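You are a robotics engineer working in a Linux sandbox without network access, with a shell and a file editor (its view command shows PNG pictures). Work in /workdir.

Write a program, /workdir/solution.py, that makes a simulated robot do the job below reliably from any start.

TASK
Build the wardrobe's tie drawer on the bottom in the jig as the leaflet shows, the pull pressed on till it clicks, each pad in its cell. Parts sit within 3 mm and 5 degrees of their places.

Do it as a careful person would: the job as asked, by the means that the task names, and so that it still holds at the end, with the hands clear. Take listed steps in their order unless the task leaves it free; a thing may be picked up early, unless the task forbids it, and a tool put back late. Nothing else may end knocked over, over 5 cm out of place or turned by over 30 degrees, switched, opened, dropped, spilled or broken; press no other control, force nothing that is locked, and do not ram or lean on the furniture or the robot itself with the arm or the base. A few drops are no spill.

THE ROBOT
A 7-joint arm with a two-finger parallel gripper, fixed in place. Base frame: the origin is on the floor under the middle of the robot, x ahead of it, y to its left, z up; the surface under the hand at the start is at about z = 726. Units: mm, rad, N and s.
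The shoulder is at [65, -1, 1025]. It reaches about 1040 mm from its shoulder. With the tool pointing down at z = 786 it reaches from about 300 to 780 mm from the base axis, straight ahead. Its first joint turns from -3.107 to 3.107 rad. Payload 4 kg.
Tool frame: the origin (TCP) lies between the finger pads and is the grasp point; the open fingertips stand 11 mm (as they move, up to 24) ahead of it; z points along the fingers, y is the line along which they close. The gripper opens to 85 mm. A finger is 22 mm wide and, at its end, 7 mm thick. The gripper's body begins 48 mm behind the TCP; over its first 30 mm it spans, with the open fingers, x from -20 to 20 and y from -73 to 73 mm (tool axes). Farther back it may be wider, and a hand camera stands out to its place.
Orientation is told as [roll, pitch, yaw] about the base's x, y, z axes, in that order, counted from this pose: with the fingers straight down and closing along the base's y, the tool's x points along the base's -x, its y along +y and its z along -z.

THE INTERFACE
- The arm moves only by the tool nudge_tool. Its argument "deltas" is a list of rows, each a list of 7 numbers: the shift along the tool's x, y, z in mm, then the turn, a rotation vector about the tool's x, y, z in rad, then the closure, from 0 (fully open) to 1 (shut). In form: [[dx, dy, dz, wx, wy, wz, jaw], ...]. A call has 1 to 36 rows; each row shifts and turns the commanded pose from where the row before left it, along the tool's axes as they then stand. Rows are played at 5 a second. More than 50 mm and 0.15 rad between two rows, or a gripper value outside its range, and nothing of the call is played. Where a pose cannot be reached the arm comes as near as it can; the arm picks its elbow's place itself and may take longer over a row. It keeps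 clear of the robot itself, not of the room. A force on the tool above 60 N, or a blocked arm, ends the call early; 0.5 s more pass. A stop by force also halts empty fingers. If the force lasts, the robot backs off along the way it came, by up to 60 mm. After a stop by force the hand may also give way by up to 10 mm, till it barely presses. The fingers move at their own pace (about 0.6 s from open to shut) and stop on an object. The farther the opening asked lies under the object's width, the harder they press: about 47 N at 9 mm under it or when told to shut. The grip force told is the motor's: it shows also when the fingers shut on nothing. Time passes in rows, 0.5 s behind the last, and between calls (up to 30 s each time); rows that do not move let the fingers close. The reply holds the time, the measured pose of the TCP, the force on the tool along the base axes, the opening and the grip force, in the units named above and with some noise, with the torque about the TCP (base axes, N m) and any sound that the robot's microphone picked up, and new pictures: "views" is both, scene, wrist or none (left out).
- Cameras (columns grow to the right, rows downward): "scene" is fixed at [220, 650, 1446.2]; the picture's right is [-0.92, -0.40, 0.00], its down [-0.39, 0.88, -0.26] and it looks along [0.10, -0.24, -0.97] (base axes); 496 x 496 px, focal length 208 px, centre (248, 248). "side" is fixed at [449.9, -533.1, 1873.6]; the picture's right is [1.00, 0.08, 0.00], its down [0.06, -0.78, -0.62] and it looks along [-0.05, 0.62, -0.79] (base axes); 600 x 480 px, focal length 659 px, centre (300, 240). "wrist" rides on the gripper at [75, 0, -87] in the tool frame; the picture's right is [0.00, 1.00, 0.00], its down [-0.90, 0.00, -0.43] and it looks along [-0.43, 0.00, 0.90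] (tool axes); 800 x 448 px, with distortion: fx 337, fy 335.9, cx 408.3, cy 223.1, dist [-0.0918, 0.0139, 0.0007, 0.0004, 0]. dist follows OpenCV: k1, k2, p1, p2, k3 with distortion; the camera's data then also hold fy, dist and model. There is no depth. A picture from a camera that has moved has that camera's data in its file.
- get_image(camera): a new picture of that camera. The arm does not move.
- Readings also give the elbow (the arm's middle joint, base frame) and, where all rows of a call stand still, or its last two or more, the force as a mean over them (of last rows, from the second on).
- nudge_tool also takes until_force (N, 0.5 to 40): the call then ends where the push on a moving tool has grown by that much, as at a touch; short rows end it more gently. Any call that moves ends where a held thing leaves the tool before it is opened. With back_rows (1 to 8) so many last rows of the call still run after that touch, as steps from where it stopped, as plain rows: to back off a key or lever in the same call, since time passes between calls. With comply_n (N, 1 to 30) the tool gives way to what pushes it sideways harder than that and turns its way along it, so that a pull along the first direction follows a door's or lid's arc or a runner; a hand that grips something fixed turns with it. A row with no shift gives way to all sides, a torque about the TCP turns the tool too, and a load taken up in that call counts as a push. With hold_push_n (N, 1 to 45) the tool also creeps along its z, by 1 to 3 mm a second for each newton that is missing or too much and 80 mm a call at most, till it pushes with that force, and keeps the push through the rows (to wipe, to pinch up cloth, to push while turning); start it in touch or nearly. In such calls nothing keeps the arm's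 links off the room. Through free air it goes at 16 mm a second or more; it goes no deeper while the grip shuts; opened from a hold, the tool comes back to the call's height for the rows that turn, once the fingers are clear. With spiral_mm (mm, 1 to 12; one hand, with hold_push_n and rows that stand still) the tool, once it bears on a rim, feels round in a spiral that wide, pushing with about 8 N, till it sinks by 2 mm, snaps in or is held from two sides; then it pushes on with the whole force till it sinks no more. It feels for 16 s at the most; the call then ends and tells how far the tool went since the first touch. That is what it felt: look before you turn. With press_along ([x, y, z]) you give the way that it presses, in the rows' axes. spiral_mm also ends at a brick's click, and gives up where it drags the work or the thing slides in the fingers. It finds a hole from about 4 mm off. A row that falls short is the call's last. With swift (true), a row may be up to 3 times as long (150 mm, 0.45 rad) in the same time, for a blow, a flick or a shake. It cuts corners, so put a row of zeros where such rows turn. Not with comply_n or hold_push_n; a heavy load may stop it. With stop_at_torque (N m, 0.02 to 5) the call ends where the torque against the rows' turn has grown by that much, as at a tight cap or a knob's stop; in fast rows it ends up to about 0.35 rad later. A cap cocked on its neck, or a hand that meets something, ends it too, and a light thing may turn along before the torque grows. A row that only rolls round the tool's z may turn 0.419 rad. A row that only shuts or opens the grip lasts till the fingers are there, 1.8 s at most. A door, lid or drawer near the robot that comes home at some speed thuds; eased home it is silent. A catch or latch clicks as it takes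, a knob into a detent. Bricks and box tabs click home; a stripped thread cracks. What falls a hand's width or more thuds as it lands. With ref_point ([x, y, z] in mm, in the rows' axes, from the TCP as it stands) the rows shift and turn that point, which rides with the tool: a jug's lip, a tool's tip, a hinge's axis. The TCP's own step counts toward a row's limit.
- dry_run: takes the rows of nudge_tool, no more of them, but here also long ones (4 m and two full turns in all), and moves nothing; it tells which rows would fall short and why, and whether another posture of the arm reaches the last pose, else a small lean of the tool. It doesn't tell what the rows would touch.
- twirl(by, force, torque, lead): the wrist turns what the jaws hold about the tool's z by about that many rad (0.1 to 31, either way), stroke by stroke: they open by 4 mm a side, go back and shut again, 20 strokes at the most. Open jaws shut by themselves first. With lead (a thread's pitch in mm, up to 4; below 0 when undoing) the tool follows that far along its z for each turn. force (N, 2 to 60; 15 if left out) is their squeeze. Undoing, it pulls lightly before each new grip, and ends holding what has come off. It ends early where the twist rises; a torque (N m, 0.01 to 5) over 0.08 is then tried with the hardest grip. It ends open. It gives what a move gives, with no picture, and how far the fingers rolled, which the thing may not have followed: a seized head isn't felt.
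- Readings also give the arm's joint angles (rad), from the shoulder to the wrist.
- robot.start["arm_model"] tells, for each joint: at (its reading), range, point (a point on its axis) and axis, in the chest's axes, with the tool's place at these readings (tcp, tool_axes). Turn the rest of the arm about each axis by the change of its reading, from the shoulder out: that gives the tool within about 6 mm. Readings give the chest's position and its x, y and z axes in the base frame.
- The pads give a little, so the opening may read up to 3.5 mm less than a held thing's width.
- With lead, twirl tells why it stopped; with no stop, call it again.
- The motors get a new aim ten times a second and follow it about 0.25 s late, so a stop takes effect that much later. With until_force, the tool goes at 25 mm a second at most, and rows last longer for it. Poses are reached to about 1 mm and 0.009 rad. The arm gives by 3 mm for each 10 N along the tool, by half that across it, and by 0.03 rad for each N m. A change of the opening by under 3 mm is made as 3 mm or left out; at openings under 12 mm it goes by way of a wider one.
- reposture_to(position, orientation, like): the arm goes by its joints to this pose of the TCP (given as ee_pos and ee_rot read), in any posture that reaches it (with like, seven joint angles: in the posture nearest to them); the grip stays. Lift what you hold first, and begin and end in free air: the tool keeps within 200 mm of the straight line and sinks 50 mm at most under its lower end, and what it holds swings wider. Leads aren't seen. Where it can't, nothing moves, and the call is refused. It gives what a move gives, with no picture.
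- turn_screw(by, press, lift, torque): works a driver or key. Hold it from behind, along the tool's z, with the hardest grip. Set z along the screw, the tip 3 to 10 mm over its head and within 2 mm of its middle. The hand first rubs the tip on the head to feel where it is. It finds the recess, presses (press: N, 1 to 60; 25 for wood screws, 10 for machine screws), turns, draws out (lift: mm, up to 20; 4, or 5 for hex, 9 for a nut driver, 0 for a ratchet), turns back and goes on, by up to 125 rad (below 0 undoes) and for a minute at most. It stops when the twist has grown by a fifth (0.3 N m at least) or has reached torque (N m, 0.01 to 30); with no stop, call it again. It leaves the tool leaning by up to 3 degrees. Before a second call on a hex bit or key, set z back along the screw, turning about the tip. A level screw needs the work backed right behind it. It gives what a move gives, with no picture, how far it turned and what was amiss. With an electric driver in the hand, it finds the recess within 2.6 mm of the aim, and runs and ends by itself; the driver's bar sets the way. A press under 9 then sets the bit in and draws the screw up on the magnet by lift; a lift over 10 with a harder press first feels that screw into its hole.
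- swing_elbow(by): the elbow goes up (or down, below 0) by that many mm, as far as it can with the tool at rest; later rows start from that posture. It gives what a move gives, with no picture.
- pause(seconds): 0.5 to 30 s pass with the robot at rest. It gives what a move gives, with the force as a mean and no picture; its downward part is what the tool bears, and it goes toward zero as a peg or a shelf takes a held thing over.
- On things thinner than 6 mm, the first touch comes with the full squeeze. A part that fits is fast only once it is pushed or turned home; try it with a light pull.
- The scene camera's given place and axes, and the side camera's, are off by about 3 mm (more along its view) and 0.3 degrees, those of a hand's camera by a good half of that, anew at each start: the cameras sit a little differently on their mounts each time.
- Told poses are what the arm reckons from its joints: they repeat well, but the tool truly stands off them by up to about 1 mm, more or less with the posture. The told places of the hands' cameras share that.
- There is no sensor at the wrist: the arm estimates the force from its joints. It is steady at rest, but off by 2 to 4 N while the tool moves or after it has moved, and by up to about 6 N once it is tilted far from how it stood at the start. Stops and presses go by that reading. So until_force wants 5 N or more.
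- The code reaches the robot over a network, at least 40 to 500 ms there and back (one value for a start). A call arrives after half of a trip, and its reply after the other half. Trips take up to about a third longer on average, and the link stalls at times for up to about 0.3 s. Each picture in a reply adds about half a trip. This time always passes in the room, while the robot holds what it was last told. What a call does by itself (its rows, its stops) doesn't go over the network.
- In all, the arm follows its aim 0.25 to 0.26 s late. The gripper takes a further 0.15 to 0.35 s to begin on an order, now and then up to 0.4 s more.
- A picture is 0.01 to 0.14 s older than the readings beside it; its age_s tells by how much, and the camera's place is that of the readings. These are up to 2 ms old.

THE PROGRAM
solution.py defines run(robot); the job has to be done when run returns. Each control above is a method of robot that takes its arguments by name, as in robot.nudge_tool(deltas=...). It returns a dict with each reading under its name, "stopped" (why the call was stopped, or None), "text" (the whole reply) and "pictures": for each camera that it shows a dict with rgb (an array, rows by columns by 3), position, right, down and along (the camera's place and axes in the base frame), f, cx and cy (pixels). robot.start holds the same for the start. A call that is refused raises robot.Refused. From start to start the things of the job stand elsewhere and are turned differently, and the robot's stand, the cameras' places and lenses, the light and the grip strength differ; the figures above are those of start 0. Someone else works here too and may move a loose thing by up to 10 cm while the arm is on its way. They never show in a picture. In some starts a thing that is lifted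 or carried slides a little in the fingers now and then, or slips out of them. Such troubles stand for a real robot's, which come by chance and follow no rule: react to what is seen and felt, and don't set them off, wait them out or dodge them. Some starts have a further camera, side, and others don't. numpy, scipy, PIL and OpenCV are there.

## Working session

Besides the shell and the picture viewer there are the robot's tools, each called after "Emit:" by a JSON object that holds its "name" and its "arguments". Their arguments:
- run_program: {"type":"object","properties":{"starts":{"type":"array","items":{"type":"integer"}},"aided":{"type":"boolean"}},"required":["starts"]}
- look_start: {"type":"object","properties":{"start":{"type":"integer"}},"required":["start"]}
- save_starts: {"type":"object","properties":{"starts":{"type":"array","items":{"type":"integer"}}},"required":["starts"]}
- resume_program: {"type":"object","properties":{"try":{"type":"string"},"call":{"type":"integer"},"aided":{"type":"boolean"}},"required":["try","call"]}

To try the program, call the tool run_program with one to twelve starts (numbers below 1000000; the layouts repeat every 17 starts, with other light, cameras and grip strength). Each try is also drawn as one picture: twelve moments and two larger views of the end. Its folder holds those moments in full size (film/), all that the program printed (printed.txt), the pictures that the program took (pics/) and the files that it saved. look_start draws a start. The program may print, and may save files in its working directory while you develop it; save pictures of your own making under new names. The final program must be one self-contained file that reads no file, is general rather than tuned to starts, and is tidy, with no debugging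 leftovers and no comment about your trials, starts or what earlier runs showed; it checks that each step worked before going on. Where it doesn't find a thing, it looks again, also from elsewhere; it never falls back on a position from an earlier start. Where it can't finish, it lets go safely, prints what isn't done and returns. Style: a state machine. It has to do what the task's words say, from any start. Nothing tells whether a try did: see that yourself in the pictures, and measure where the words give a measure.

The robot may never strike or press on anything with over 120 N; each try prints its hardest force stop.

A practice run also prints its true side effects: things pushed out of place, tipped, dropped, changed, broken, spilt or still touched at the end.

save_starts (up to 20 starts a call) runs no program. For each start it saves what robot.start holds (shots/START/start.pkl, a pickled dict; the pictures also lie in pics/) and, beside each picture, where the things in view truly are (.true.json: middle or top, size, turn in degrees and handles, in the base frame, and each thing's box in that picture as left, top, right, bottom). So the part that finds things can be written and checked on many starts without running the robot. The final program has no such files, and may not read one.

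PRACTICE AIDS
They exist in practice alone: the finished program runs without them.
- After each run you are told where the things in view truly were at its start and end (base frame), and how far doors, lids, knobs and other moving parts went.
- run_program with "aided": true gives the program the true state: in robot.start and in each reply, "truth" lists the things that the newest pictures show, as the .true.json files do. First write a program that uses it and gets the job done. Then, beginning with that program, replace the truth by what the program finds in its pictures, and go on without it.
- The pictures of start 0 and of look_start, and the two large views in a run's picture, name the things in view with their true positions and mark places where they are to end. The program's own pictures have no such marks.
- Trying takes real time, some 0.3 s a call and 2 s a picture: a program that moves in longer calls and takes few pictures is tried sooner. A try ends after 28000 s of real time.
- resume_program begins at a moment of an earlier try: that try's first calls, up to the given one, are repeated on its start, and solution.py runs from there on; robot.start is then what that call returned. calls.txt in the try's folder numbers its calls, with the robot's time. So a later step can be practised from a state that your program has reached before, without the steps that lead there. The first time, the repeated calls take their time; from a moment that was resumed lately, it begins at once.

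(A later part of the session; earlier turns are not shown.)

```bash
cd /workdir && cat mk.sh && wc -l src/*.py && cat src/a_base.py src/b_vision.py
```

```text
#!/bin/bash
cd /workdir; (cat src/{a_base,b_vision,c_jig,c_parts,d_arm,e_job}.py; echo; echo "DEV = dict($1)"; cat src/z_dev.py) > solution.py; python -c "import ast;ast.parse(open('solution.py').read())"
   95 src/a_base.py
  186 src/b_vision.py
  202 src/c_jig.py
  450 src/c_parts.py
  219 src/d_arm.py
  585 src/e_job.py
   74 src/e_test.py
   89 src/z_dev.py
 1900 total
"""Builds the wardrobe's tie drawer in its jig, guided by the wrist camera.

Lengths are in mm. Once the jig is found, all places are told in its frame: the origin is the
middle of the drawer bottom's top face, x runs to the right and y towards the drawer's back.
"""
from copy import copy
from dataclasses import dataclass
from itertools import permutations, product

import cv2
import numpy as np
from scipy.ndimage import distance_transform_edt, gaussian_filter1d, map_coordinates, maximum_filter1d
from scipy.spatial.transform import Rotation

# ---------------------------------------------------------------- geometry

DEG = np.pi / 180
UP = np.array([0.0, 0.0, 1.0])
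FINGERS_DOWN = np.diag([-1.0, 1.0, -1.0])
CAMERA_IN_TOOL = np.array([75.0, 0.0, -87.0])


def wrap(angle, period=2 * np.pi):
    return (angle + period / 2) % period - period / 2


def unit(vector):
    return vector / np.linalg.norm(vector, axis=-1, keepdims=True)


def rotation(vector):
    return Rotation.from_rotvec(np.array(vector, float)).as_matrix()


def spin(angle):
    return rotation(UP * angle)


def heading(angle):
    return np.array([np.cos(angle), np.sin(angle), 0.0])


class Frame:
    """A rigid placement: maps points from its own axes to those that it is told in."""

    def __init__(self, p=(0.0, 0.0, 0.0), R=np.eye(3)):
        self.p, self.R = np.array(p, float), np.array(R, float)

    @classmethod
    def level(cls, x, y, z, yaw):
        return cls((x, y, z), spin(yaw))

    def __call__(self, points):
        return np.asarray(points, float) @ self.R.T + self.p

    def __matmul__(self, other):
        return Frame(self(other.p), self.R @ other.R)

    @property
    def inverse(self):
        return Frame(-self.R.T @ self.p, self.R.T)

    @property
    def yaw(self):
        return np.arctan2(self.R[1, 0], self.R[0, 0])

    @property
    def tilt(self):
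        return np.arccos(np.clip(self.R[2, 2], -1, 1))

    def moved(self, step):
        """Shifted by step[:3] and turned by step[3:6], both in its own axes."""
        return self @ Frame(step[:3], rotation(step[3:6]))


def raised(frame, height):
    return Frame(frame.p + UP * height, frame.R)


def at_height(frame, z):
    return raised(frame, z - frame.p[2])


def tool_frame(p, yaw, lean=(0.0, 0.0)):
    """The hand with its fingers down and its camera on the side opposite to heading(yaw)."""
    return Frame(p, rotation([lean[0], lean[1], 0.0]) @ spin(yaw) @ FINGERS_DOWN)


def yaw_and_lean(R):
    axis = np.cross(-UP, R[:, 2])
    lean = axis * np.arctan2(np.linalg.norm(axis), -R[2, 2]) / max(np.linalg.norm(axis), 1e-12)
    upright = rotation(-lean) @ R @ FINGERS_DOWN
    return np.arctan2(upright[1, 0], upright[0, 0]), lean[:2]


# ---------------------------------------------------------------- pictures

BRIGHT = (0.4, 0.5, 0.1)
COOL = (-0.8, -0.4, 0.5)
RED = (0.5, -0.7, 0.0)
ANY = (0.0, 0.0, 0.0)


class View:
    """A wrist picture, with the places of the tool and the camera that it was taken from."""

    def __init__(self, picture, tool, eye, opening):
        self.rgb = np.asarray(picture["rgb"], np.uint8)
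        self.tool, self.camera, self.opening = tool, tool @ eye, opening
        self.focal = np.array([picture["f"], picture.get("fy", picture["f"])])
        self.centre = np.array([picture["cx"], picture["cy"]]) - 0.5
        self.dist = np.array(picture.get("dist", np.zeros(5)), float)

    def pixels(self, local):
        """Where points given in the camera's axes show."""
        x, y = np.clip(np.moveaxis(local[..., :2] / np.maximum(local[..., 2:], 1e-3), -1, 0), -2, 2)
        k1, k2, p1, p2, k3 = self.dist
        r2 = x * x + y * y
        gain = 1 + r2 * (k1 + r2 * (k2 + r2 * k3))
        bent = np.stack([x * gain + 2 * p1 * x * y + p2 * (r2 + 2 * x * x),
                         y * gain + p1 * (r2 + 2 * y * y) + 2 * p2 * x * y], -1)
        return bent * self.focal + self.centre

    def shows(self, local):
        """Which points, in the camera's axes, lie in the picture and not behind the fingers."""
        pixels = self.pixels(local)
        inside = np.all((pixels > 4) & (pixels < np.array(self.rgb.shape[1::-1]) - 5), -1)
        x, y = np.moveaxis((pixels - self.centre) / self.focal, -1, 0)
        half, below = self.opening / 2, y - 0.03 - 0.09 * (self.opening / 85) ** 2
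        finger = ((below > 0) & (np.abs(local[..., 0]) > half + 1.5) & (np.abs(x) > half / 140)
                  & (np.abs(x) < half / 125 + 0.12 + 1.2 * below + 3 * np.maximum(y - 0.3, 0)))
        return inside & ~finger & (y < 0.59)

    def colours(self, pixels):
        return np.stack([map_coordinates(self.rgb[..., k], [pixels[..., 1], pixels[..., 0]], np.float32,
                                         order=1, mode="nearest") for k in range(3)], -1)

    def colours_at(self, points):
        return self.colours(self.pixels(self.camera.inverse(points)))

    def painted(self, shades):
        """The same view with a grey picture in place of its own."""
        view = copy(self)
        view.rgb = np.dstack([shades.astype(np.float32)] * 3)
        return view

    def plan(self, frame, half, step):
        """The picture laid on a square of frame's xy plane (rows along y), and where that is seen."""
        local = self.camera.inverse(grid(frame, half, step))
        image = cv2.remap(self.rgb, self.pixels(local).astype(np.float32), None, cv2.INTER_LINEAR,
                          borderMode=cv2.BORDER_REPLICATE)
        return image.astype(np.float32), self.shows(local)


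def grid(frame, half, step):
    ticks = np.arange(-round(half / step), round(half / step) + 1) * step
    return frame(np.stack(np.meshgrid(ticks, ticks, [0.0]), -1)[:, :, 0])


def warmth(image):
    return (image[..., 0] - image[..., 2]) / (image.sum(-1) + 30)


def edges(pairs, tint, pitch):
    """Rows of (point, outward normal, direction, tint) along edges that run anticlockwise round a face.

    The tint is the mix of colours that falls off outwards; ANY takes any change of colour.
    """
    rows = []
    for start, end in np.array(pairs, float):
        length = np.linalg.norm(end - start)
        along, count = (end - start) / length, max(2, round(length / pitch))
        rows += [[*(start + along * length * (k + 0.5) / count), *np.cross(along, UP), *along, *tint] for k in range(count)]
    return np.array(rows)


def silhouette(size, rounding, eye, marks, tint):
    """Such rows for the outline of a box with rounded edges under the origin, as seen from eye.

    They are set at marks, which are distances from the middle of the edges along x, y and z.
    """
    rows, middle = [], -UP * size[2] / 2
    for k, signs, side in product(range(3), product((-1, 1), repeat=2), (-1, 1)):
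        along, outward = np.eye(3)[k], np.insert(signs, k, 0)
        corner = middle + outward * (np.divide(size, 2) - rounding)
        sight = (eye - corner) * (1 - along)
        normal = rotation(along * side * np.arccos(min(1, rounding / np.linalg.norm(sight)))) @ unit(sight)
        if np.all(normal * outward >= 0):
            rows += [[*(corner + rounding * normal + mark * along), *normal, *along, *tint] for mark in marks[k]]
    return np.array(rows)


def rectangle(half_x, half_y, corner):
    x, y = half_x - corner, half_y - corner
    return [((-x, -half_y, 0), (x, -half_y, 0)), ((half_x, -y, 0), (half_x, y, 0)),
            ((x, half_y, 0), (-x, half_y, 0)), ((-half_x, y, 0), (-half_x, -y, 0))]


def trace(view, local, outline, reach):
    """Looks across each visible outline point for its edge, `local` being the thing's frame
    in the camera's axes. Returns those points, the pixels found and the directions looked in."""
    outline = outline(local.inverse.p)
    outline = outline[view.shows(local(outline[:, :3]))]
    points, normals, directions, tints = np.split(outline, 4, axis=1)
    pixels = view.pixels(local(points))
    along = view.pixels(local(points + 0.1 * directions)) - pixels
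    across = along[:, ::-1] * [1, -1] / (np.linalg.norm(along, axis=1, keepdims=True) + 1e-12)
    across *= np.sign(np.sum((view.pixels(local(points + 0.1 * normals)) - pixels) * across, 1))[:, None]
    steps = np.arange(-reach - 2, reach + 2.01, 0.25)
    profile = view.colours(pixels[:, None] + steps[:, None] * across[:, None])
    change = -4 * gaussian_filter1d(profile, 2.5, axis=1, order=1, mode="nearest")
    fall = np.where(tints.any(1)[:, None], np.einsum("nsc,nc->ns", change, tints),
                    np.linalg.norm(change, axis=2) / 1.7)
    best = np.clip(np.argmax(np.minimum(fall, 15 + fall / 10) * (1 - 0.4 * (steps / (reach + 2)) ** 2), 1),
                   2, len(steps) - 3)
    rows = np.arange(len(best))
    for _ in range(4):
        best = np.clip(best + np.sign(fall[rows, best + 1] - fall[rows, best - 1]).astype(int), 2, len(steps) - 3)
    before, peak, after = (fall[rows, best + k] for k in (-2, 0, 2))
    offset = steps[best] + 0.25 * np.clip((before - after) / (before - 2 * peak + after - 1e-9), -3, 3)
    offset[(peak < 2.5) | (np.abs(offset) > reach)] = 1e3
    return outline, pixels + offset[:, None] * across, across


def fit_outline(views, outline, placement, spread, reaches, bloom=0.3):
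    """Finds the parameters, each about 0 +- spread, that lay outline(eye) on its pictures.

    All edges may show displaced outwards by about bloom pixels. Also returns the share of the
    visible points that then lie on an edge, for the outline's ends and for its flanks (along x).
    """
    spread = np.append(spread, bloom)
    x = np.zeros(len(spread))

    def misses(x):
        return np.concatenate([np.sum((view.pixels(placement(view, x)(seen[:, :3])) - pixels) * across, 1)
                               for view, (seen, pixels, across) in zip(views, found)]) + x[-1]

    for reach in reaches:
        found = [trace(view, placement(view, x), outline, reach) for view in views]
        soft = max(0.35, reach / 4)
        for _ in range(4):
            miss = misses(x)
            slope = np.stack([(misses(x + step) - miss) * 1e3 for step in np.diag(spread) / 1e3], 1)
            weight = (np.abs(miss) < 100) / (soft ** 2 + miss ** 2)
            x -= spread * np.linalg.solve(slope.T * weight @ slope + np.eye(len(x)),
                                          slope.T * weight @ miss + x / spread)
    hit = np.abs(misses(x)) < 0.5 + bloom
    end = np.concatenate([np.abs(seen[:, 6]) < 0.7 for seen, _, _ in found])
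    return x[:-1], np.array([hit[group].sum() / max(group.sum(), 4) for group in (end, ~end)])


def fit_frame(views, outline, frame, spread, reaches, bloom=0.3):
    """Refines the placement of a thing; spread is in mm and degrees about its own axes."""
    step, shares = fit_outline(views, outline, lambda view, x: view.camera.inverse @ frame.moved(x),
                               np.maximum(spread, 1e-4) * np.repeat([1, DEG], 3), reaches, bloom)
    return frame.moved(step), shares


def correlate(image, seen, template):
    """Normalised correlation over the seen pixels, weighted by the share of the template seen."""
    used = np.isfinite(template).astype(np.float32)
    pattern = np.nan_to_num(template).astype(np.float32)
    seen = seen.astype(np.float32)
    image = image.astype(np.float32) * seen

    def total(a, b):
        return cv2.filter2D(a, -1, b, borderType=cv2.BORDER_CONSTANT)

    count = np.maximum(total(seen, used), 1)
    mean_image, mean_pattern = total(image, used) / count, total(seen, pattern) / count
    common = total(image, pattern) / count - mean_image * mean_pattern
    own = np.maximum(total(image * image, used) / count - mean_image ** 2, 1e-4)
    other = np.maximum(total(seen, pattern ** 2) / count - mean_pattern ** 2, 1e-3)
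    return common / np.sqrt(own * other) * np.sqrt(count / used.sum())


def patch(half, step, yaw):
    """How far each cell of a square patch of a plan lies from a thing's middle, along and across it."""
    return np.moveaxis(np.abs(grid(Frame(R=spin(-yaw)), half, step)[..., :2]), -1, 0)
```

```bash
cd /workdir && cat src/c_jig.py src/c_parts.py
```

```text
# ---------------------------------------------------------------- the jig and the bench

BOTTOM_HEIGHT = 741.0
BENCH = -21.0
FELT = (113.5, 89.5)
BOTTOM = (138.0, 102.0)


def felt_outline(eye):
    return edges(rectangle(*FELT, corner=4), COOL, 6)


def find_jig(view):
    """The drawer bottom is a felt rectangle in a wooden border; its front faces the robot."""
    step, half = 6.0, 600
    centre = Frame([*view.camera.p[:2], BOTTOM_HEIGHT])
    image, seen = view.plan(centre, half, step)
    best, jig = 0.0, None
    for yaw in np.arange(0, 180, 3) * DEG:
        x, y = patch(180, step, yaw)
        template = np.where((x < BOTTOM[0]) & (y < BOTTOM[1]), 1.0, np.nan)
        template[(x < FELT[0]) & (y < FELT[1])] = 0
        score = correlate(warmth(image), seen, template)
        row, column = np.unravel_index(np.argmax(score), score.shape)
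        if score[row, column] > best:
            best = score[row, column]
            jig = centre @ Frame.level(column * step - half, row * step - half, 0, yaw)
    if best < 0.7:
        return None
    if jig.inverse([0, 0, 0])[1] > 0:
        jig = jig.moved([0, 0, 0, 0, 0, np.pi])
    jig, shares = fit_frame([view], felt_outline, jig, [5, 5, 5, 0, 0, 3], (8, 4, 2))
    return jig if shares.min() > 0.6 else None


def calibrate(views, eye):
    """Finds the jig's place and the camera's seat on the hand together, from the felt's edges."""
    def placement(view, x):
        return (view.tool @ eye.moved(x[:6])).inverse.moved(x[6:12])

    spread = [2, 2, 3, 0.003, 0.003, 0.003, 4, 4, 4, 0.0005, 0.0005, 0.02]
    x, shares = fit_outline(views, felt_outline, placement, spread, (12, 6, 3, 2))
    return Frame.level(*x[6:9], x[11]), eye.moved(x[:6]), shares.min()


def fingertip(gap):
    """How far the fingertips stand ahead of the TCP."""
    return np.interp(gap, (0, 12, 34, 48, 60, 85), (23.7, 24.5, 23.3, 21.5, 19, 11))


def hand_points(gap):
    """Points on the outside of the fingers, the hand and its camera, in the tool's axes."""
    half, tip = gap / 2, fingertip(gap)
    profile = [(11, half, tip), (11, half + 8, tip), (11, half + 12, tip - 20), (11, half + 14, tip - 37),
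               (20, min(half + 31, 73), tip - 51), (20, 73, -60), (45, 45, -130), (45, 45, -290)]
    rings = np.vstack([np.linspace(a, b, count, endpoint=False)
                       for a, b, count in zip(profile, profile[1:], (2, 3, 2, 2, 3, 6, 6))])
    points = rings[:, None] * [(x, y, 1) for x in (-1, -0.5, 0, 0.5, 1) for y in (-1, 1)]
    return np.vstack([*points, [(x, y, z) for x, z in ((56, -94), (95, -77), (105, -99)) for y in (-22, 0, 22)]])


@dataclass
class Block:
    """Something that fills the room under a rectangle."""
    top: Frame
    half: tuple

    def covers(self, points, margin):
        return np.all(np.abs(self.top.inverse(points)[..., :2]) < np.add(self.half, margin), -1)


RACK_FLOOR, SLOT_FLOOR, COMB_TOP = -16.0, -6.0, 2.0
JIG = [Block(Frame((0, 0, -10)), (159, 123)), Block(Frame((0, 0, 0)), (151, 115))]
RACKS = [Block(Frame((-280, 0, RACK_FLOOR)), (91, 80)), Block(Frame((255, 0, RACK_FLOOR)), (77, 80))]
COMBS = [Block(Frame((rack.top.p[0], y, COMB_TOP)), (rack.half[0], 5)) for rack in RACKS for y in (-75, 75)]
BENCH_EDGE = -200.0


def ground(points):
    """The height on which a loose part would stand there; nan in the jig and off the bench."""
    height = np.where(RACKS[0].covers(points, 0) | RACKS[1].covers(points, 0), RACK_FLOOR, BENCH)
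    return np.where(JIG[0].covers(points, 0) | (points[..., 1] < BENCH_EDGE), np.nan, height)


def leaflet_height(y):
    """Leaflets lean back on their stands along the far side of the bench."""
    return BENCH + np.clip((y - 218) * 2.0, 0, 270)


class Room:
    """Tells how high things stand: the known blocks, and what a picture shows around a thing."""
    STEP, HALF = 3.0, 210.0

    def __init__(self, blocks, view=None, thing=None):
        self.blocks, self.clutter = [*JIG, *RACKS, *COMBS, *blocks], None
        if view is None:
            return
        self.centre = np.array([*thing.top.p[:2], BENCH])
        image, seen = view.plan(Frame(self.centre), self.HALF, self.STEP)
        points = grid(Frame(self.centre), self.HALF, self.STEP)
        image = cv2.blur(image, (2, 2))
        tone, light = warmth(image), image.sum(-1)
        bench = seen & (np.abs(tone - np.percentile(tone[seen], 25)) < 0.032)
        level = light / np.median(light[bench])
        bench &= (level > 0.45) & (level < 1.35) & (np.abs(2 * image[..., 1] / (image[..., ::2].sum(-1) + 1) - 1) < 0.12)
        own = thing.covers(points, 8)
        free = cv2.morphologyEx((bench | own).astype(np.uint8), cv2.MORPH_CLOSE, np.ones((2, 2)))
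        patches = cv2.connectedComponents(free)[1]
        free = patches == patches[len(patches) // 2, len(patches) // 2]
        known = np.any([block.covers(points, 10) for block in self.blocks], 0)
        leaflets = leaflet_height(points[..., 1])
        shaded = np.maximum.accumulate(~free & (leaflets > BENCH + 25), 0) & ~own
        height = np.maximum(np.where(shaded, leaflets, BENCH), np.where(seen & ~free & ~known, BENCH + 35, BENCH))
        self.clutter = cv2.dilate(height.astype(np.float32), np.ones((3, 3)))

    def heights(self, points, margin):
        height = leaflet_height(points[:, 1])
        if self.clutter is not None:
            cells = np.round((points[:, :2] - self.centre[:2] + self.HALF) / self.STEP).astype(int)
            inside = np.all((cells >= 0) & (cells < len(self.clutter)), 1)
            height[inside] = self.clutter[cells[inside, 1], cells[inside, 0]]
        for block in self.blocks:
            height = np.where(block.covers(points, margin), np.maximum(height, block.top.p[2]), height)
        return height

    def overlap(self, tool, gap, margin):
        """How far each point of the hand lies under the top of what stands there."""
        points = tool(hand_points(gap))
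        return self.heights(points, margin) - points[:, 2]


class Sketch:
    """The straight edges that several views show round a place, for finding a fallen part of some length."""
    HALF, STEP, LEVEL, BINS = 240.0, 0.8, 20.0, 12

    def __init__(self, views, around, room, length):
        self.centre, self.room, self.length = np.array([*around[:2], self.LEVEL]), room, length
        self.views, self.eyes, self.strokes, self.nearness = views, [view.camera.p for view in views], [], []
        for view in views:
            image, seen = view.plan(Frame(self.centre), self.HALF, self.STEP)
            layers = 16 * np.sqrt(image.mean(-1)), 80 + 500 * warmth(cv2.blur(image, (3, 3)))
            found = [cv2.createLineSegmentDetector().detect(np.uint8(np.clip(layer, 0, 255)))[0] for layer in layers]
            ends = np.vstack([np.reshape(ends, (-1, 2, 2)) for ends in found if ends is not None])
            bins, nearness = self.bin(ends[:, 1] - ends[:, 0]), []
            for k in range(self.BINS):
                strokes = np.int32(ends[(bins - k + 1) % self.BINS < 3].round())
                blank = cv2.polylines(np.ones(seen.shape, np.uint8), strokes, False, 0)
                nearness.append(np.where(seen, np.clip(1.3 - cv2.distanceTransform(blank, cv2.DIST_L2, 3) / 3, 0, 1), 0.4))
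            self.nearness.append(np.float32(nearness))
            ends = ends[np.linalg.norm(ends[:, 1] - ends[:, 0], axis=1) > 30 / self.STEP]
            self.strokes.append(self.centre + np.pad(ends * self.STEP - self.HALF, ((0, 0), (0, 0), (0, 1))))
        self.lines = self.triangulate()

    def bin(self, directions):
        return np.round(np.arctan2(directions[..., 1], directions[..., 0]) * self.BINS / np.pi).astype(int) % self.BINS

    def support(self, points, directions):
        """How well the views agree on an edge through each point that is not one of a known thing."""
        total = 0.0
        for eye, nearness in zip(self.eyes, self.nearness):
            sight = (points - eye) / (points[..., 2:] - eye[2])
            cells = np.round((eye + sight * (self.LEVEL - eye[2]) - self.centre + self.HALF) / self.STEP)
            cells = np.clip(cells, 0, nearness.shape[1] - 1).astype(int)
            total += nearness[self.bin(directions - sight * directions[..., 2:]), cells[..., 1], cells[..., 0]]
        free = points[..., 2] > self.room.heights(points.reshape(-1, 3), 2.5).reshape(points.shape[:-1]) + 2.5
        return (total / len(self.eyes)) ** 2 * free

    def triangulate(self):
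        """The best supported long edges in space, as (middle, direction)."""
        ends = []
        for (eye, strokes), (other, crossing) in permutations(zip(self.eyes, self.strokes), 2):
            normals, rays = unit(np.cross(*np.moveaxis(crossing - other, 1, 0))), strokes - eye
            shares = (normals @ (other - eye))[:, None, None] / (np.einsum("nc,sec->nse", normals, rays) + 1e-9)
            met = eye + shares[..., None] * rays
            ends.append(met[np.all((met[..., 2] > BENCH) & (met[..., 2] < 110), -1)])
        ends = np.vstack(ends)
        middles, directions = ends.mean(1), unit(ends[:, 1] - ends[:, 0])
        points = middles[:, None] + np.linspace(-1, 1, 15)[:, None] * min(70, 0.4 * self.length) * directions[:, None]
        score = self.support(points, directions[:, None]).mean(1) * (np.abs(directions[:, 2]) < 0.65)
        lines = []
        while score.max(initial=0) > 0.25 and len(lines) < 50:
            k = np.argmax(score)
            lines.append((middles[k], directions[k]))
            score[np.linalg.norm(np.cross(ends - middles[k], directions[k]), axis=-1).max(1) < 2.5] = 0
        return lines

    def rectangles(self, width, rolls):
        """The best placements of such a face, x along it and z facing up, with their support."""
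        marks, count, found = np.arange(-self.length, self.length, 3.0)[:, None], round(self.length / 3), []
        for (middle, along), roll, side in product(self.lines, np.radians(rolls), (-1, 1)):
            across = rotation(along * roll) @ unit(np.cross(UP, along))
            axis = middle + side * width / 2 * across + marks * along
            flanks = np.min([np.convolve(self.support(axis + s * width * across, along), np.ones(count) / count, "valid")
                             for s in (-0.5, 0.5)], 0)
            ends = maximum_filter1d(np.mean([self.support(axis + s * width * across, across) for s in (-0.3, 0, 0.3)], 0), 2)
            score = flanks + (ends[:len(flanks)] + ends[-len(flanks):]) / 4 + 0.1 * (roll == 0)
            k = np.argmax(score)
            R = np.array([along, across, np.cross(along, across)]).T
            found.append((score[k], Frame(axis[k] + along * self.length / 2, R)))
        return sorted(found, key=lambda item: -item[0])[:12]


# ---------------------------------------------------------------- the parts

@dataclass
class Take:
    """A way to take a fallen part."""
    tool: Frame
    gap: float          # how far the jaws are open on the way in
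    width: float        # and once they hold it
    held: Frame         # the part in the tool's axes
    merit: float
    depth: float        # how far the fingers reach along it
    upright: bool = False       # whether it can be stood in its slot from this grip


class Part:
    """A part of the kit. Its axes: the origin amid its top face, x along it, z up."""
    turns = 1           # in how many turns about z it looks the same
    sides = 2           # from how many sides it can be gripped
    leans = (0, 10, -10, 20, -20)       # how the hand may lean along it, in degrees
    rolls = (0, 4, -4, 8, -8)           # and how it may lean across it
    spans = (1,)        # along which of its axes the jaws can span it
    marks = (0,)        # where along it it can be taken after a fall
    slants = (0, 25, -25)       # and how the hand may lean then
    grip_at = 0.0       # how far from its middle it is gripped, so that its near end shows
    dowels = tail = 0.0     # how far its dowels and its dovetails stand out
    outward = 0.0       # how far towards its -y it is set in, to clear the ends that it joins

    def __init__(self, name, size, home):
        self.name, self.size = name, size
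        self.home = Frame.level(*home[:3], home[3] * DEG)
        self.pose = None        # where it stands
        self.store = None       # where it can be put back
        self.bearing = np.zeros(3)      # where its x axis pointed when it left the fingers

    @property
    def block(self):
        return Block(self.pose, (self.size[0] / 2, self.size[1] / 2))

    @property
    def gap(self):
        return self.size[1] + 13

    @property
    def foot(self):
        return -UP * (self.size[2] + self.dowels)

    @property
    def middle(self):
        return -UP * self.size[2] / 2

    @property
    def corners(self):
        return np.array([(x * self.size[0], y * self.size[1], z)
                         for x, y, z in product((-0.5, 0.5), (-0.5, 0.5), (0, self.foot[2]))])

    def top_at(self, p):
        """How high its top is when it stands at p."""
        return ground(p) - self.foot[2]

    def stands(self, pose):
        return bool(pose.tilt < 8 * DEG and abs(pose.p[2] - self.top_at(pose.p)) < 7)

    def grounded(self, view, pose):
        """Pose stood level on the ground, where the view shows it."""
        sight = view.camera.p - pose.p
        return Frame.level(*(pose.p + sight * np.nan_to_num(self.top_at(pose.p) - pose.p[2]) / sight[2]), pose.yaw)

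    def alike(self, pose):
        """The placements in which the part looks the same."""
        return [pose @ Frame(R=spin(2 * np.pi * k / self.turns)) for k in range(self.turns)]

    def flipped(self, pose):
        return pose @ Frame(2 * self.middle, rotation([np.pi, 0, 0]))

    def grips(self):
        """Tool poses, in the part's axes, that hold it across its width."""
        for side, lean, roll in product(range(self.sides), np.radians(self.leans), np.radians(self.rolls)):
            yaw = 2 * np.pi * side / self.sides
            R = spin(yaw) @ rotation([roll, 0, 0]) @ rotation([0, lean, 0]) @ FINGERS_DOWN
            depth = self.depth - 11 * abs(np.sin(lean)) - self.size[1] / 2 * abs(np.sin(roll))
            tips = -heading(yaw) * (self.grip_at + self.depth / 2 * np.tan(lean)) - UP * depth
            yield Frame(tips - R[:, 2] * fingertip(self.size[1]), R)

    def extent(self, direction):
        """How far it reaches from its middle that way."""
        return np.min(np.divide(self.size, 2) / np.maximum(np.abs(self.pose.R.T @ direction), 1e-6))

    def takes(self):
        """The ways to take it from above however it lies."""
        for k, side, lean, depth, mark in product(self.spans, (-1, 1), np.radians(self.slants), (24, 18, 13, 9, 5), self.marks):
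            closing = side * self.pose.R[:, k]
            if abs(closing[2]) < 0.75:
                ahead = rotation(closing * lean) @ unit(closing * closing[2] - UP)
                half = self.extent(ahead)
                depth = min(depth, 2 * half - 1)
< truncated lines 298-404 >
....size[1] / 2, 0)
        return max(sketch.support(pose(points + (x, 0, 0)), pose.R[:, 2]).mean() for x in (-2, 0, 2)) - 0.2

    def takes(self):
        """Also by its faces. If it lies flat the hand comes in aslant, and closing swings it up."""
        yield from super().takes()
        thickness, aslant = self.size[1], np.arctan2(self.pose.R[2, 1], self.pose.R[2, 2])
        for side, swing, depth, mark in product((-1, 1), np.radians((0, 15, 30, 40, 50)), (18, 13, 10), self.marks):
            swing *= np.sign(aslant)
            if abs(aslant - swing) < 52 * DEG and depth * abs(np.tan(swing)) < 16:
                span = thickness / np.cos(swing) + depth * abs(np.tan(swing))
                grip = Frame((mark, 0, fingertip(thickness) - depth), spin(np.pi * (side < 0)) @ FINGERS_DOWN)
                corner = Frame((0, -np.sign(aslant) * thickness / 2, 0))
                tool = self.pose @ corner @ Frame(R=rotation([-swing, 0, 0])) @ Frame(corner.p * -span / thickness) @ grip
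                yield Take(tool, span + 9 + 8 * (swing == 0), thickness, grip.inverse,
                           20 + depth / 2 - abs(swing) * 8 - abs(mark) / 15, depth, upright=True)

    def layings(self, held):
        """Flat on a rack, with room for a finger under its top, which lies at x and faces the given way."""
        x, z, facing = self.trestle
        inward, face = np.array([facing, 0, 0]), np.sign(self.pose.R[2, 1]) * UP
        yield Frame((x, 0, z + self.size[1] / 2), np.array([np.cross(face, inward), face, inward]).T) @ held.inverse, 0

    def measure(self, view, guess):
        fits = [self.fit(view, guess @ Frame(R=spin(yaw)), (4, 3, 0.5, 0, 0, 2), (10, 5, 3, 2)) for yaw in (0, np.pi)]
        NOTE('measure', [(fmt(guess.inverse @ f), s.round(2)) for f, s in fits])
        pose, shares = max(fits, key=lambda fit: fit[1].sum())
        return pose if shares.min() > 0.55 else None

    def search(self, view):
        """Looks for a narrow top face of the right length, standing on the bench or in a rack."""
        step, half = 1.5, 330
        length, inner, outer = (round(v / step) for v in (self.size[0], self.size[1] / 2 - 1.8, self.size[1] / 2 + 2.5))
        found = []
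        for floor, top in ((BENCH, BENCH - self.foot[2]), (RACK_FLOOR, SLOT_FLOOR + self.size[2])):
            centre = Frame([*view.camera.p[:2], top])
            image, seen = view.plan(centre, half, step)
            light, tone = image @ np.float32([0.6, 0.4, 0]), warmth(image)
            bench = np.median(light[seen])
            wood = seen & (tone > np.percentile(tone[seen], 20) + 0.05) & ((light < 0.85 * bench) if self.dark else (light > bench))
            layers = np.dstack([light, wood, ground(grid(centre, half, step)) == floor]).astype(np.float32)
            middle = (len(layers) - 1) / 2
            for yaw in np.arange(0, 180, 1.5):
                turned = cv2.warpAffine(layers, cv2.getRotationMatrix2D((middle, middle), yaw, 1), layers.shape[:2])
                light = turned[..., 0]
                falls = [np.roll(light, s * inner, 0) - np.roll(light, s * outer, 0) for s in (-1, 1)]
                ridge = np.clip(np.minimum(*(np.abs(falls) if self.dark else falls)) / 15, 0, 1) * turned[..., 1]
                beyond = cv2.blur(ridge, (10, 1))
                reach = length // 2 + 10
                score = cv2.blur(ridge, (length, 1)) - 0.3 * (np.roll(beyond, reach, 1) + np.roll(beyond, -reach, 1))
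                score *= turned[..., 2]
                row, column = np.unravel_index(np.argmax(score), score.shape)
                pose = centre @ Frame(R=spin(yaw * DEG)) @ Frame(((column - middle) * step, (row - middle) * step, 0))
                found.append((score[row, column], pose))
        return strongest(found, 0.4, 20)


class Pull(Part):
    """The edge pull: a plate with a lip at -y and a channel for the drawer front at +y."""
    depth, grip_at, entry, joint = 10.5, 5.0, (9, 3), 45
    marks, slants = (0, 25, -25), (0, 25, -25, 50, -50)
    CHANNEL = 8.8
    edges = edges(rectangle(45, 17, corner=2), BRIGHT, 2)

    def grips(self):
        """Only those from which the camera sees the ribs at its end."""
        return [grip for grip in super().grips() if abs(grip(CAMERA_IN_TOOL)[0]) > 56]

    def topples(self, tilt):
        """Above 0 if it may not come to rest the right way up, when let go at that tilt."""
        return 2 * (tilt - 78) if tilt > 78 else tilt / 20

    def likeness(self, sketch, pose):
        """It is whiter than the bench and the wood."""
        face = pose(self.middle + np.array(list(product((-35, -12, 12, 35), (-9, 0, 9), [0]))))
        white = [view.colours_at(face).min(-1) / np.median(view.rgb[::8, ::8].min(-1)) for view in sketch.views]
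        return np.clip(5 * (np.median(white) - 1.25), -1.5, 0.3)

    def locate(self, views, around, others):
        """Upside down it shows its middle rib."""
        poses = []
        for pose in super().locate(views, around, others):
            plans = [view.plan(pose @ Frame(self.middle), 32, 1.0) for view in views]
            lines = [np.abs(np.diff(image[22:43].mean((1, 2)), 2)).max() for image, seen in plans if seen[22:43].all()]
            NOTE('ribs', np.round(lines, 1))
            poses.append(self.flipped(pose) if max(lines, default=0) > 5 and pose.R[2, 2] > 0.5 else pose)
        return poses

    def search(self, view):
        step, half = 3.0, 390
        centre = Frame([*view.camera.p[:2], BENCH + self.size[2]])
        image, seen = view.plan(centre, half, step)
        white = image.min(-1) / np.median(image.min(-1)[seen])
        found = []
        for yaw in np.arange(0, 180, 5) * DEG:
            x, y = patch(63, step, yaw)
            template = np.where((x < 55) & (y < 27), 0.0, np.nan)
            template[(x < 45) & (y < 17)] = 1
            score = correlate(np.clip(white, 1, 1.4), seen, template)
            row, column = np.unravel_index(np.argmax(score), score.shape)
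            found.append((score[row, column], centre @ Frame.level(column * step - half, row * step - half, 0, yaw)))
        return strongest(found, 0.6, 40)

    def channel_side(self, view, pose):
        """Above 0 if the channel lies on pose's +y side: the middle rib, seen at the end, is nearer to it."""
        end = 45 * np.sign(pose.inverse(view.camera.p)[0])
        across, down = np.meshgrid([-0.5, 0, 0.5], np.arange(-7, -2.9, 0.5))
        ribs = [np.mean(view.colours_at(pose(np.stack([np.full(across.shape, end), across + y, down], -1))))
                for y in (1.6, -1.6)]
        return (ribs[0] - ribs[1]) / (sum(ribs) + 20)


class Pad(Part):
    """A square pad with rounded edges: a blue cushion, or a red ring pad of three rolls."""
    sides, depth, spans = 4, 18.0, (0, 1, 2)
    leans = (0, 12, -12, 22, -22, 32, -32)

    def __init__(self, name, cell, ribbed):
        height, self.rounding, self.turns = (30, 5.4, 2) if ribbed else (34, 9.3, 4)
        super().__init__(name, (48, 48, height), (*cell, height, 0))
        self.ribbed = ribbed

    def topples(self, tilt):
        return min(tilt, 180 - tilt) - 35

    def outline(self, eye):
        flat = 24 - self.rounding
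        across = np.r_[np.linspace(-flat, -13, 4), -2, 0, 2, np.linspace(13, flat, 4)] if self.ribbed else np.linspace(-flat, flat, 11)
        upright = np.linspace(-1, 1, 5) * (self.size[2] / 2 - self.rounding)
        return silhouette(self.size, self.rounding, eye, (across, across, upright), BRIGHT)

    def masked(self, view):
        """The view with all that has the pad's colour in white, and the rest in black."""
        image = view.rgb.astype(np.float32) + 6
        greys = image[(np.ptp(image, axis=2) < 0.3 * image.max(2)) & (image.max(2) > 50)]
        grey = np.median(greys[warmth(greys) <= np.median(warmth(greys))], 0)
        red, green, blue = np.moveaxis(np.log(cv2.GaussianBlur(image, (3, 3), 0.6) / grey), -1, 0)
        strength = np.minimum(red - green - 0.55, blue - green + 0.45) if self.ribbed else blue - red - 0.25
        return view.painted(np.clip(50 + 500 * strength, 0, 100))

    def fit(self, view, guess, spread, reaches):
        return fit_frame([self.masked(view)], self.outline, guess, spread, reaches, bloom=0.7)

    def search(self, view):
        step, half = 2.0, 400
        centre = Frame([*view.camera.p[:2], BENCH + self.size[2] - self.rounding])
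        image, seen = self.masked(view).plan(centre, half, step)
        mask = cv2.morphologyEx((seen & (image[..., 0] > 50)).astype(np.uint8), cv2.MORPH_CLOSE, np.ones((3, 3)))
        depth = cv2.distanceTransform(mask, cv2.DIST_L2, 5) * step
        slope = [cv2.Sobel(cv2.GaussianBlur(mask.astype(np.float32), (0, 0), 1.5), -1, *d) for d in ((1, 0), (0, 1))]
        fourfold = np.hypot(*slope) * np.exp(4j * np.arctan2(slope[1], slope[0]))
        rows, columns = np.indices(mask.shape)
        found = []
        while depth.max() > 13 and len(found) < 8:
            row, column = np.unravel_index(np.argmax(depth), depth.shape)
            distance = np.hypot(rows - row, columns - column) * step
            near = (distance < 33) & (mask > 0)
            if depth.max() < 34:
                found.append(centre @ Frame.level(columns[near].mean() * step - half, rows[near].mean() * step - half,
                                                  self.rounding, np.angle(fourfold[distance < 38].sum()) / 4))
            depth[distance < max(40, 1.6 * depth.max())] = 0
        return found

    def locate(self, views, around, others):
        step, half = 4.0, 240
        masks, levels = [self.masked(view) for view in views], np.arange(BENCH - 8, 110, step)
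        points = np.array([grid(Frame([*around[:2], z]), half, step) for z in levels])
        seen = np.array([mask.shows(mask.camera.inverse(points)) for mask in masks])
        filled = np.array([mask.colours_at(points)[..., 0] > 30 for mask in masks])
        depth = distance_transform_edt(np.all(filled | ~seen, 0) & (seen.sum(0) > 1)) * step
        depth[(levels < BENCH + 12) | (levels > 90)] = 0
        placed = [other.pose(other.middle) for other in others if isinstance(other, Pad)]
        for middle in placed:
            depth[np.linalg.norm(points - middle, axis=-1) < 30] = 0
        found = []
        while depth.max() > 12 and len(found) < 4:
            centre = points[depth > depth.max() - 0.1][0]
            depth[np.linalg.norm((points - centre)[..., :2], axis=-1) < 38] = 0
            fits = [fit_frame(masks, self.outline, Frame(centre, spin(yaw) @ rotation([tilt, 0, 0])) @ Frame(-self.middle),
                              (6, 6, 6, 12, 12, 12), (12, 6, 3, 2), bloom=0.5)
                    for yaw, tilt in product(np.arange(0, 180, 30) * DEG, np.arange(0, 180, 45) * DEG)]
            pose, shares = max(fits, key=lambda fit: fit[1].sum() + 0.1 * abs(fit[0].R[2, 2]))
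            NOTE('located', fmt(pose), shares.round(2))
            if all(np.linalg.norm(pose(self.middle) - middle) > 28 for middle in placed):
                found.append((shares.mean(), pose if pose.R[2, 2] > 0 else self.flipped(pose)))
        return strongest(found, 0.4, 30)

    def in_place(self, view):
        """In the shade of its cell its upper rim shows by its hue; a ring pad's rolls show better still."""
        cover, (x, y) = self.masked(view).plan(self.home, 32, 1.0)[0], patch(32, 1.0, 0)
        if cover[(x < 15) & (y < 15)].mean() < 70 or cover[(x > 27) | (y > 28)].mean() > 3:
            return None
        mix = np.float32([100, -130, 30] if self.ribbed else [-50, -50, 100])
        hue = view.painted(np.log(cv2.GaussianBlur(view.rgb + np.float32(12), (0, 0), 0.7)) @ mix)
        rim = edges(np.add(rectangle(24.4, 24.4, self.rounding + 0.7), (0, 0, -self.rounding)), BRIGHT, 1.5)
        pose, shares = fit_frame([hue], lambda eye: rim, self.home, (3, 3, 10, 0, 0, 3), (12, 6, 3, 2), bloom=0.7)
        NOTE('HOME', self.name, fmt(self.home.inverse @ pose), shares.round(2))
        if shares.mean() < 0.4 or np.any(np.abs(pose.p - self.home.p) > (5, 6.5, 12)):
            return None
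        rolls = np.vstack([edges(np.add(rectangle(22.8, 6.6, 3), (0, y, -2.5)), RED, 1.5) for y in (-16, 0, 16)])
        view, outline, reaches = (view, rolls, (7, 4, 2)) if self.ribbed else (hue, rim, (12, 6, 3, 2))
        return fit_frame([view], lambda eye: outline, self.home, (3, 3, 0.1, 0, 0, 3), reaches, bloom=0.7)[0]

    def measure(self, view, guess):
        """A ring pad's x axis runs along its rolls."""
        pose = super().measure(view, guess)
        if pose and self.ribbed:
            face = cv2.GaussianBlur(view.plan(pose, 16, 1.0)[0][..., 0], (0, 0), 1)
            if np.abs(np.diff(face, axis=0)).sum() < np.abs(np.diff(face, axis=1)).sum():
                return pose @ Frame(R=spin(np.pi / 2))
        return pose


def strongest(found, least, apart):
    """The best few of (score, placement), each some way from the better ones."""
    kept = []
    for score, pose in sorted(found, key=lambda item: -item[0]):
        if score > least and all(np.linalg.norm(pose.p[:2] - other.p[:2]) > apart for other in kept):
            NOTE('candidate', round(float(score), 2), fmt(pose))
            kept.append(pose)
    return kept[:4]


def kit():
    """The parts in the leaflet's order, with their places in the drawer: x, y, top, yaw."""
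    side = dict(size=(179, 12, 48), entry=(7, 2), joint=70, grooves=[(-31, 7), (31, 7)], grip_at=18, tail=6.5,
                trestle=(179, 30, -1))
    wall = dict(entry=(48, 40), joint=120, grooves=[(-120, 9.5), (-58.5, 7), (0, 7), (58.5, 7), (120, 9.5)])
    long = dict(size=(235, 6, 36), entry=(48, 40), joint=117, notches=[(-58.5, 9), (0, 9), (58.5, 9)])
    short = dict(size=(187, 6, 36), entry=(60, 40), joint=93, slits=[(-31, 7), (31, 7)], grip_at=13)
    return [
        Panel("left side", home=(-120, 0, 48, -90), rack=(-205, -90), **side),
        Panel("right side", home=(120, 0, 48, 90), rack=(-255, 90), **side),
        Panel("front", (276, 12, 60), home=(0, -96, 60, 0), rack=(-355, -90), recess=45.5, trestle=(331, 30, 1), **wall),
        Panel("back", (276, 12, 48), home=(0, 96, 48, 180), rack=(-305, -90), **wall),
        Panel("near long divider", home=(0, -31, 36, 0), rack=(195, 90), **long),
        Panel("far long divider", home=(0, 31, 36, 0), rack=(225, 90), **long),
        Panel("left short divider", home=(-58.5, 0, 36, 90), rack=(255, 90), **short),
        Panel("middle short divider", home=(0, 0, 36, 90), rack=(285, 90), **short),
        Panel("right short divider", home=(58.5, 0, 36, 90), rack=(315, 90), **short),
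        Pull("pull", (90, 34, 11), (0, -104.8, 60, 0)),
        Pad("left watch cushion", (-87.75, -62), ribbed=False),
        Pad("middle watch cushion", (-29.25, -62), ribbed=False),
        Pad("right watch cushion", (29.25, -62), ribbed=False),
        Pad("near ring pad", (87.75, 0), ribbed=True),
        Pad("far ring pad", (87.75, 62), ribbed=True),
    ]
```

```bash
cd /workdir && sed -n 80,205p src/c_parts.py
```

```text
            depth = self.depth - 11 * abs(np.sin(lean)) - self.size[1] / 2 * abs(np.sin(roll))
            tips = -heading(yaw) * (self.grip_at + self.depth / 2 * np.tan(lean)) - UP * depth
            yield Frame(tips - R[:, 2] * fingertip(self.size[1]), R)

    def extent(self, direction):
        """How far it reaches from its middle that way."""
        return np.min(np.divide(self.size, 2) / np.maximum(np.abs(self.pose.R.T @ direction), 1e-6))

    def takes(self):
        """The ways to take it from above however it lies."""
        for k, side, lean, depth, mark in product(self.spans, (-1, 1), np.radians(self.slants), (24, 18, 13, 9, 5), self.marks):
            closing = side * self.pose.R[:, k]
            if abs(closing[2]) < 0.75:
                ahead = rotation(closing * lean) @ unit(closing * closing[2] - UP)
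                half = self.extent(ahead)
                depth = min(depth, 2 * half - 1)
                tool = Frame(self.pose(self.middle + (mark, 0, 0)) + ahead * (depth - half - fingertip(self.size[k])),
                             np.array([np.cross(closing, ahead), closing, ahead]).T)
                yield Take(tool, self.size[k] + 16, self.size[k], tool.inverse @ self.pose, min(depth, 18) - abs(mark) / 15, depth)

    def layings(self, held):
        """Tool poses, with their costs, that lay it in the empty rack; best so that it settles the right way up."""
        for yaw, lean in product(np.arange(8) * np.pi / 4, np.radians((0, 25, -25, 45, -40, 55, -55))):
            tool = tool_frame(RACKS[0].top.p, yaw, heading(yaw + np.pi / 2) * lean)
            pose = tool @ held
            yield raised(tool, RACK_FLOOR - pose(self.corners)[:, 2].min()), np.clip(self.topples(pose.tilt / DEG), 0, 20)

    def locate(self, views, around, others):
        """The placements, tilted or not, in which the views show such parts, other than the known ones."""
        sketch = Sketch(views, around, Room([other.block for other in others]), self.size[0] + 2 * self.tail)
        flanks = np.array(list(product(np.linspace(-0.45, 0.45, 19), (-0.5, 0.5), (0, -1)))) * self.size
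        askew, found = np.arange(10, 59, 4), []
        for k in (1, 2):
            rolls, leans = ((0, *askew, *-askew), [0]) if self.size[k] > 20 else ((-25, 0, 25), range(-32, 33, 8))
            for (score, face), lean, x, y in product(sketch.rectangles(self.size[k], rolls), leans, (-1, 1), (-1, 1)):
                box = face.moved([0, 0, 0, lean * DEG, 0, 0]).moved([0, 0, -self.size[3 - k] / 2, (k - 1) * np.pi / 2, 0, 0])
                pose = box @ Frame(R=np.diag([x, y, x * y])) @ Frame(-self.middle)
                score += sketch.support(pose(flanks), pose.R[:, 0]).mean() / 2 + self.likeness(sketch, pose)
                score -= np.clip(sketch.room.heights(pose(flanks), 0) - pose(flanks)[:, 2] - 3, 0, 20).mean() / 10
                found.append((score + 0.2 * pose.R[2, 2] + 0.05 * self.bearing @ pose.R[:, 0], pose))
        return strongest(found, 1.0, np.inf)

    def fit(self, view, guess, spread, reaches):
        return fit_frame([view], lambda eye: self.edges, guess, spread, reaches)

    def measure(self, view, guess):
        """Its place at rest near guess, if the picture shows it there."""
        pose, shares = self.fit(view, guess, (4, 4, 0.5, 0, 0, 3), (12, 6, 3, 2))
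        NOTE('measure', fmt(guess.inverse @ pose), shares.round(2))
        return pose if shares.min() > 0.55 else None

    def in_place(self, view):
        """How it sits at its home, if the picture shows it there."""
        pose, shares = self.fit(view, self.home, (1, 1, 0.1, 0, 0, 0.5), (4, 3, 2))
        NOTE('HOME', self.name, fmt(self.home.inverse @ pose), shares.round(2))
        return pose if shares[1] > 0.4 else None

    def follow(self, view, guess):
        """Its place in the fingers, where it may have slid or tilted."""
        best, most = None, 0.0
        for slide in (*range(0, 1 - int(self.depth), -3), 3):
            pose, shares = self.fit(view, raised(guess, slide), (3, 0.3, 3, 0, 2, 0.3), (5, 3, 2, 2))
            if shares.min() > 0.5 and shares.sum() > most + 0.1:
                best, most = pose, shares.sum()
        NOTE('follow', best and fmt(guess.inverse @ best), round(most, 2))
        return best


class Panel(Part):
    """A wall or divider. Grooves open towards its +y; notches are cut into its top, slits into its foot."""
    depth, spans, marks = 22.0, (2,), (0, 15, -15, 30, -30, 70, -70)

    def __init__(self, name, size, home, rack, entry, joint, grooves=(), notches=(), slits=(), grip_at=0.0, tail=0.0,
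                 recess=0.0, trestle=(-290, COMB_TOP, 1)):
        super().__init__(name, size, home)
        self.pose = self.store = Frame.level(rack[0], 0, SLOT_FLOOR + size[2], rack[1] * DEG)
        self.entry, self.joint, self.grip_at, self.dark, self.trestle = entry, joint, grip_at, recess > 0, trestle
        self.turns = 1 if grooves else 2
        self.tail, self.dowels = tail, 7.0 if tail else 0.0
        self.cuts = np.array([(middle + x, 0, -size[2] * share) for cuts, *span in
                              ((grooves, 0.1, 0.9), (notches, 0.1, 0.45), (slits, 0.55, 0.9))
                              for middle, _ in cuts for x in (-3.3, 3.3) for share in np.linspace(*span, 5)])
        self.outward = 0.55 if recess else 0.25 if grooves and not tail else 0.0
        self.edges = self.top_edges(list(grooves), list(notches), tail, recess)

    def stands(self, pose):
        """One that has fallen is always stood in its slot afresh."""
        return False

    def top_at(self, p):
        return SLOT_FLOOR + self.size[2] if ground(p) == RACK_FLOOR else super().top_at(p)

    def top_edges(self, grooves, notches, tail, recess):
        half, side = self.size[0] / 2, self.size[1] / 2
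        tint, end = ANY if self.dark else BRIGHT, min(side - 1, 2.5)

        def height(x):
            return -2.0 if abs(x) < recess else 0.0

        def stretches(cuts):
            marks = [-half, half] + [middle + s * width / 2 for middle, width in cuts for s in (-1, 1)]
            marks = sorted(marks + ([-recess, -recess, recess, recess] if recess else []))
            return [(a + 1.5, b - 1.5, height((a + b) / 2)) for a, b in zip(marks[::2], marks[1::2]) if b - a > 5]

        def walls(middle, width, low, high):
            a, b, z = middle - width / 2, middle + width / 2, height(middle) if width < 20 else 0.0
            return [((a, low, z), (a, high, z)), ((b, high, z), (b, low, z))]

        flanks = [((b, side, z), (a, side, z)) for a, b, z in stretches(grooves + notches)]
        flanks += [((a, -side, z), (b, -side, z)) for a, b, z in stretches(notches)]
        cuts = [wall for cut in grooves for wall in walls(*cut, side - 3.4, side - 1.2)]
        cuts += [walls(*cut, -end, end)[1] for cut in notches]
        cuts += walls(0, 2 * recess, -end, end) if recess else []
        x = half + tail
        ends = [((x, -end, 0), (x, end, 0)), ((-x, end, 0), (-x, -end, 0))]
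        return np.vstack([edges(flanks, tint, 3), edges(ends, tint, 0.5)] + ([edges(cuts, BRIGHT, 0.5)] if cuts else []))

    def likeness(self, sketch, pose):
        """Above 0 if the sketch has the cuts that it would show, lying at pose."""
        up = pose.R[2, 1]
        if abs(up) < 0.5 or (up < 0 and self.turns == 1):
            return 0.0
        points = self.cuts + (0, np.sign(up) * self.size[1] / 2, 0)
        return max(sketch.support(pose(points + (x, 0, 0)), pose.R[:, 2]).mean() for x in (-2, 0, 2)) - 0.2

    def takes(self):
```

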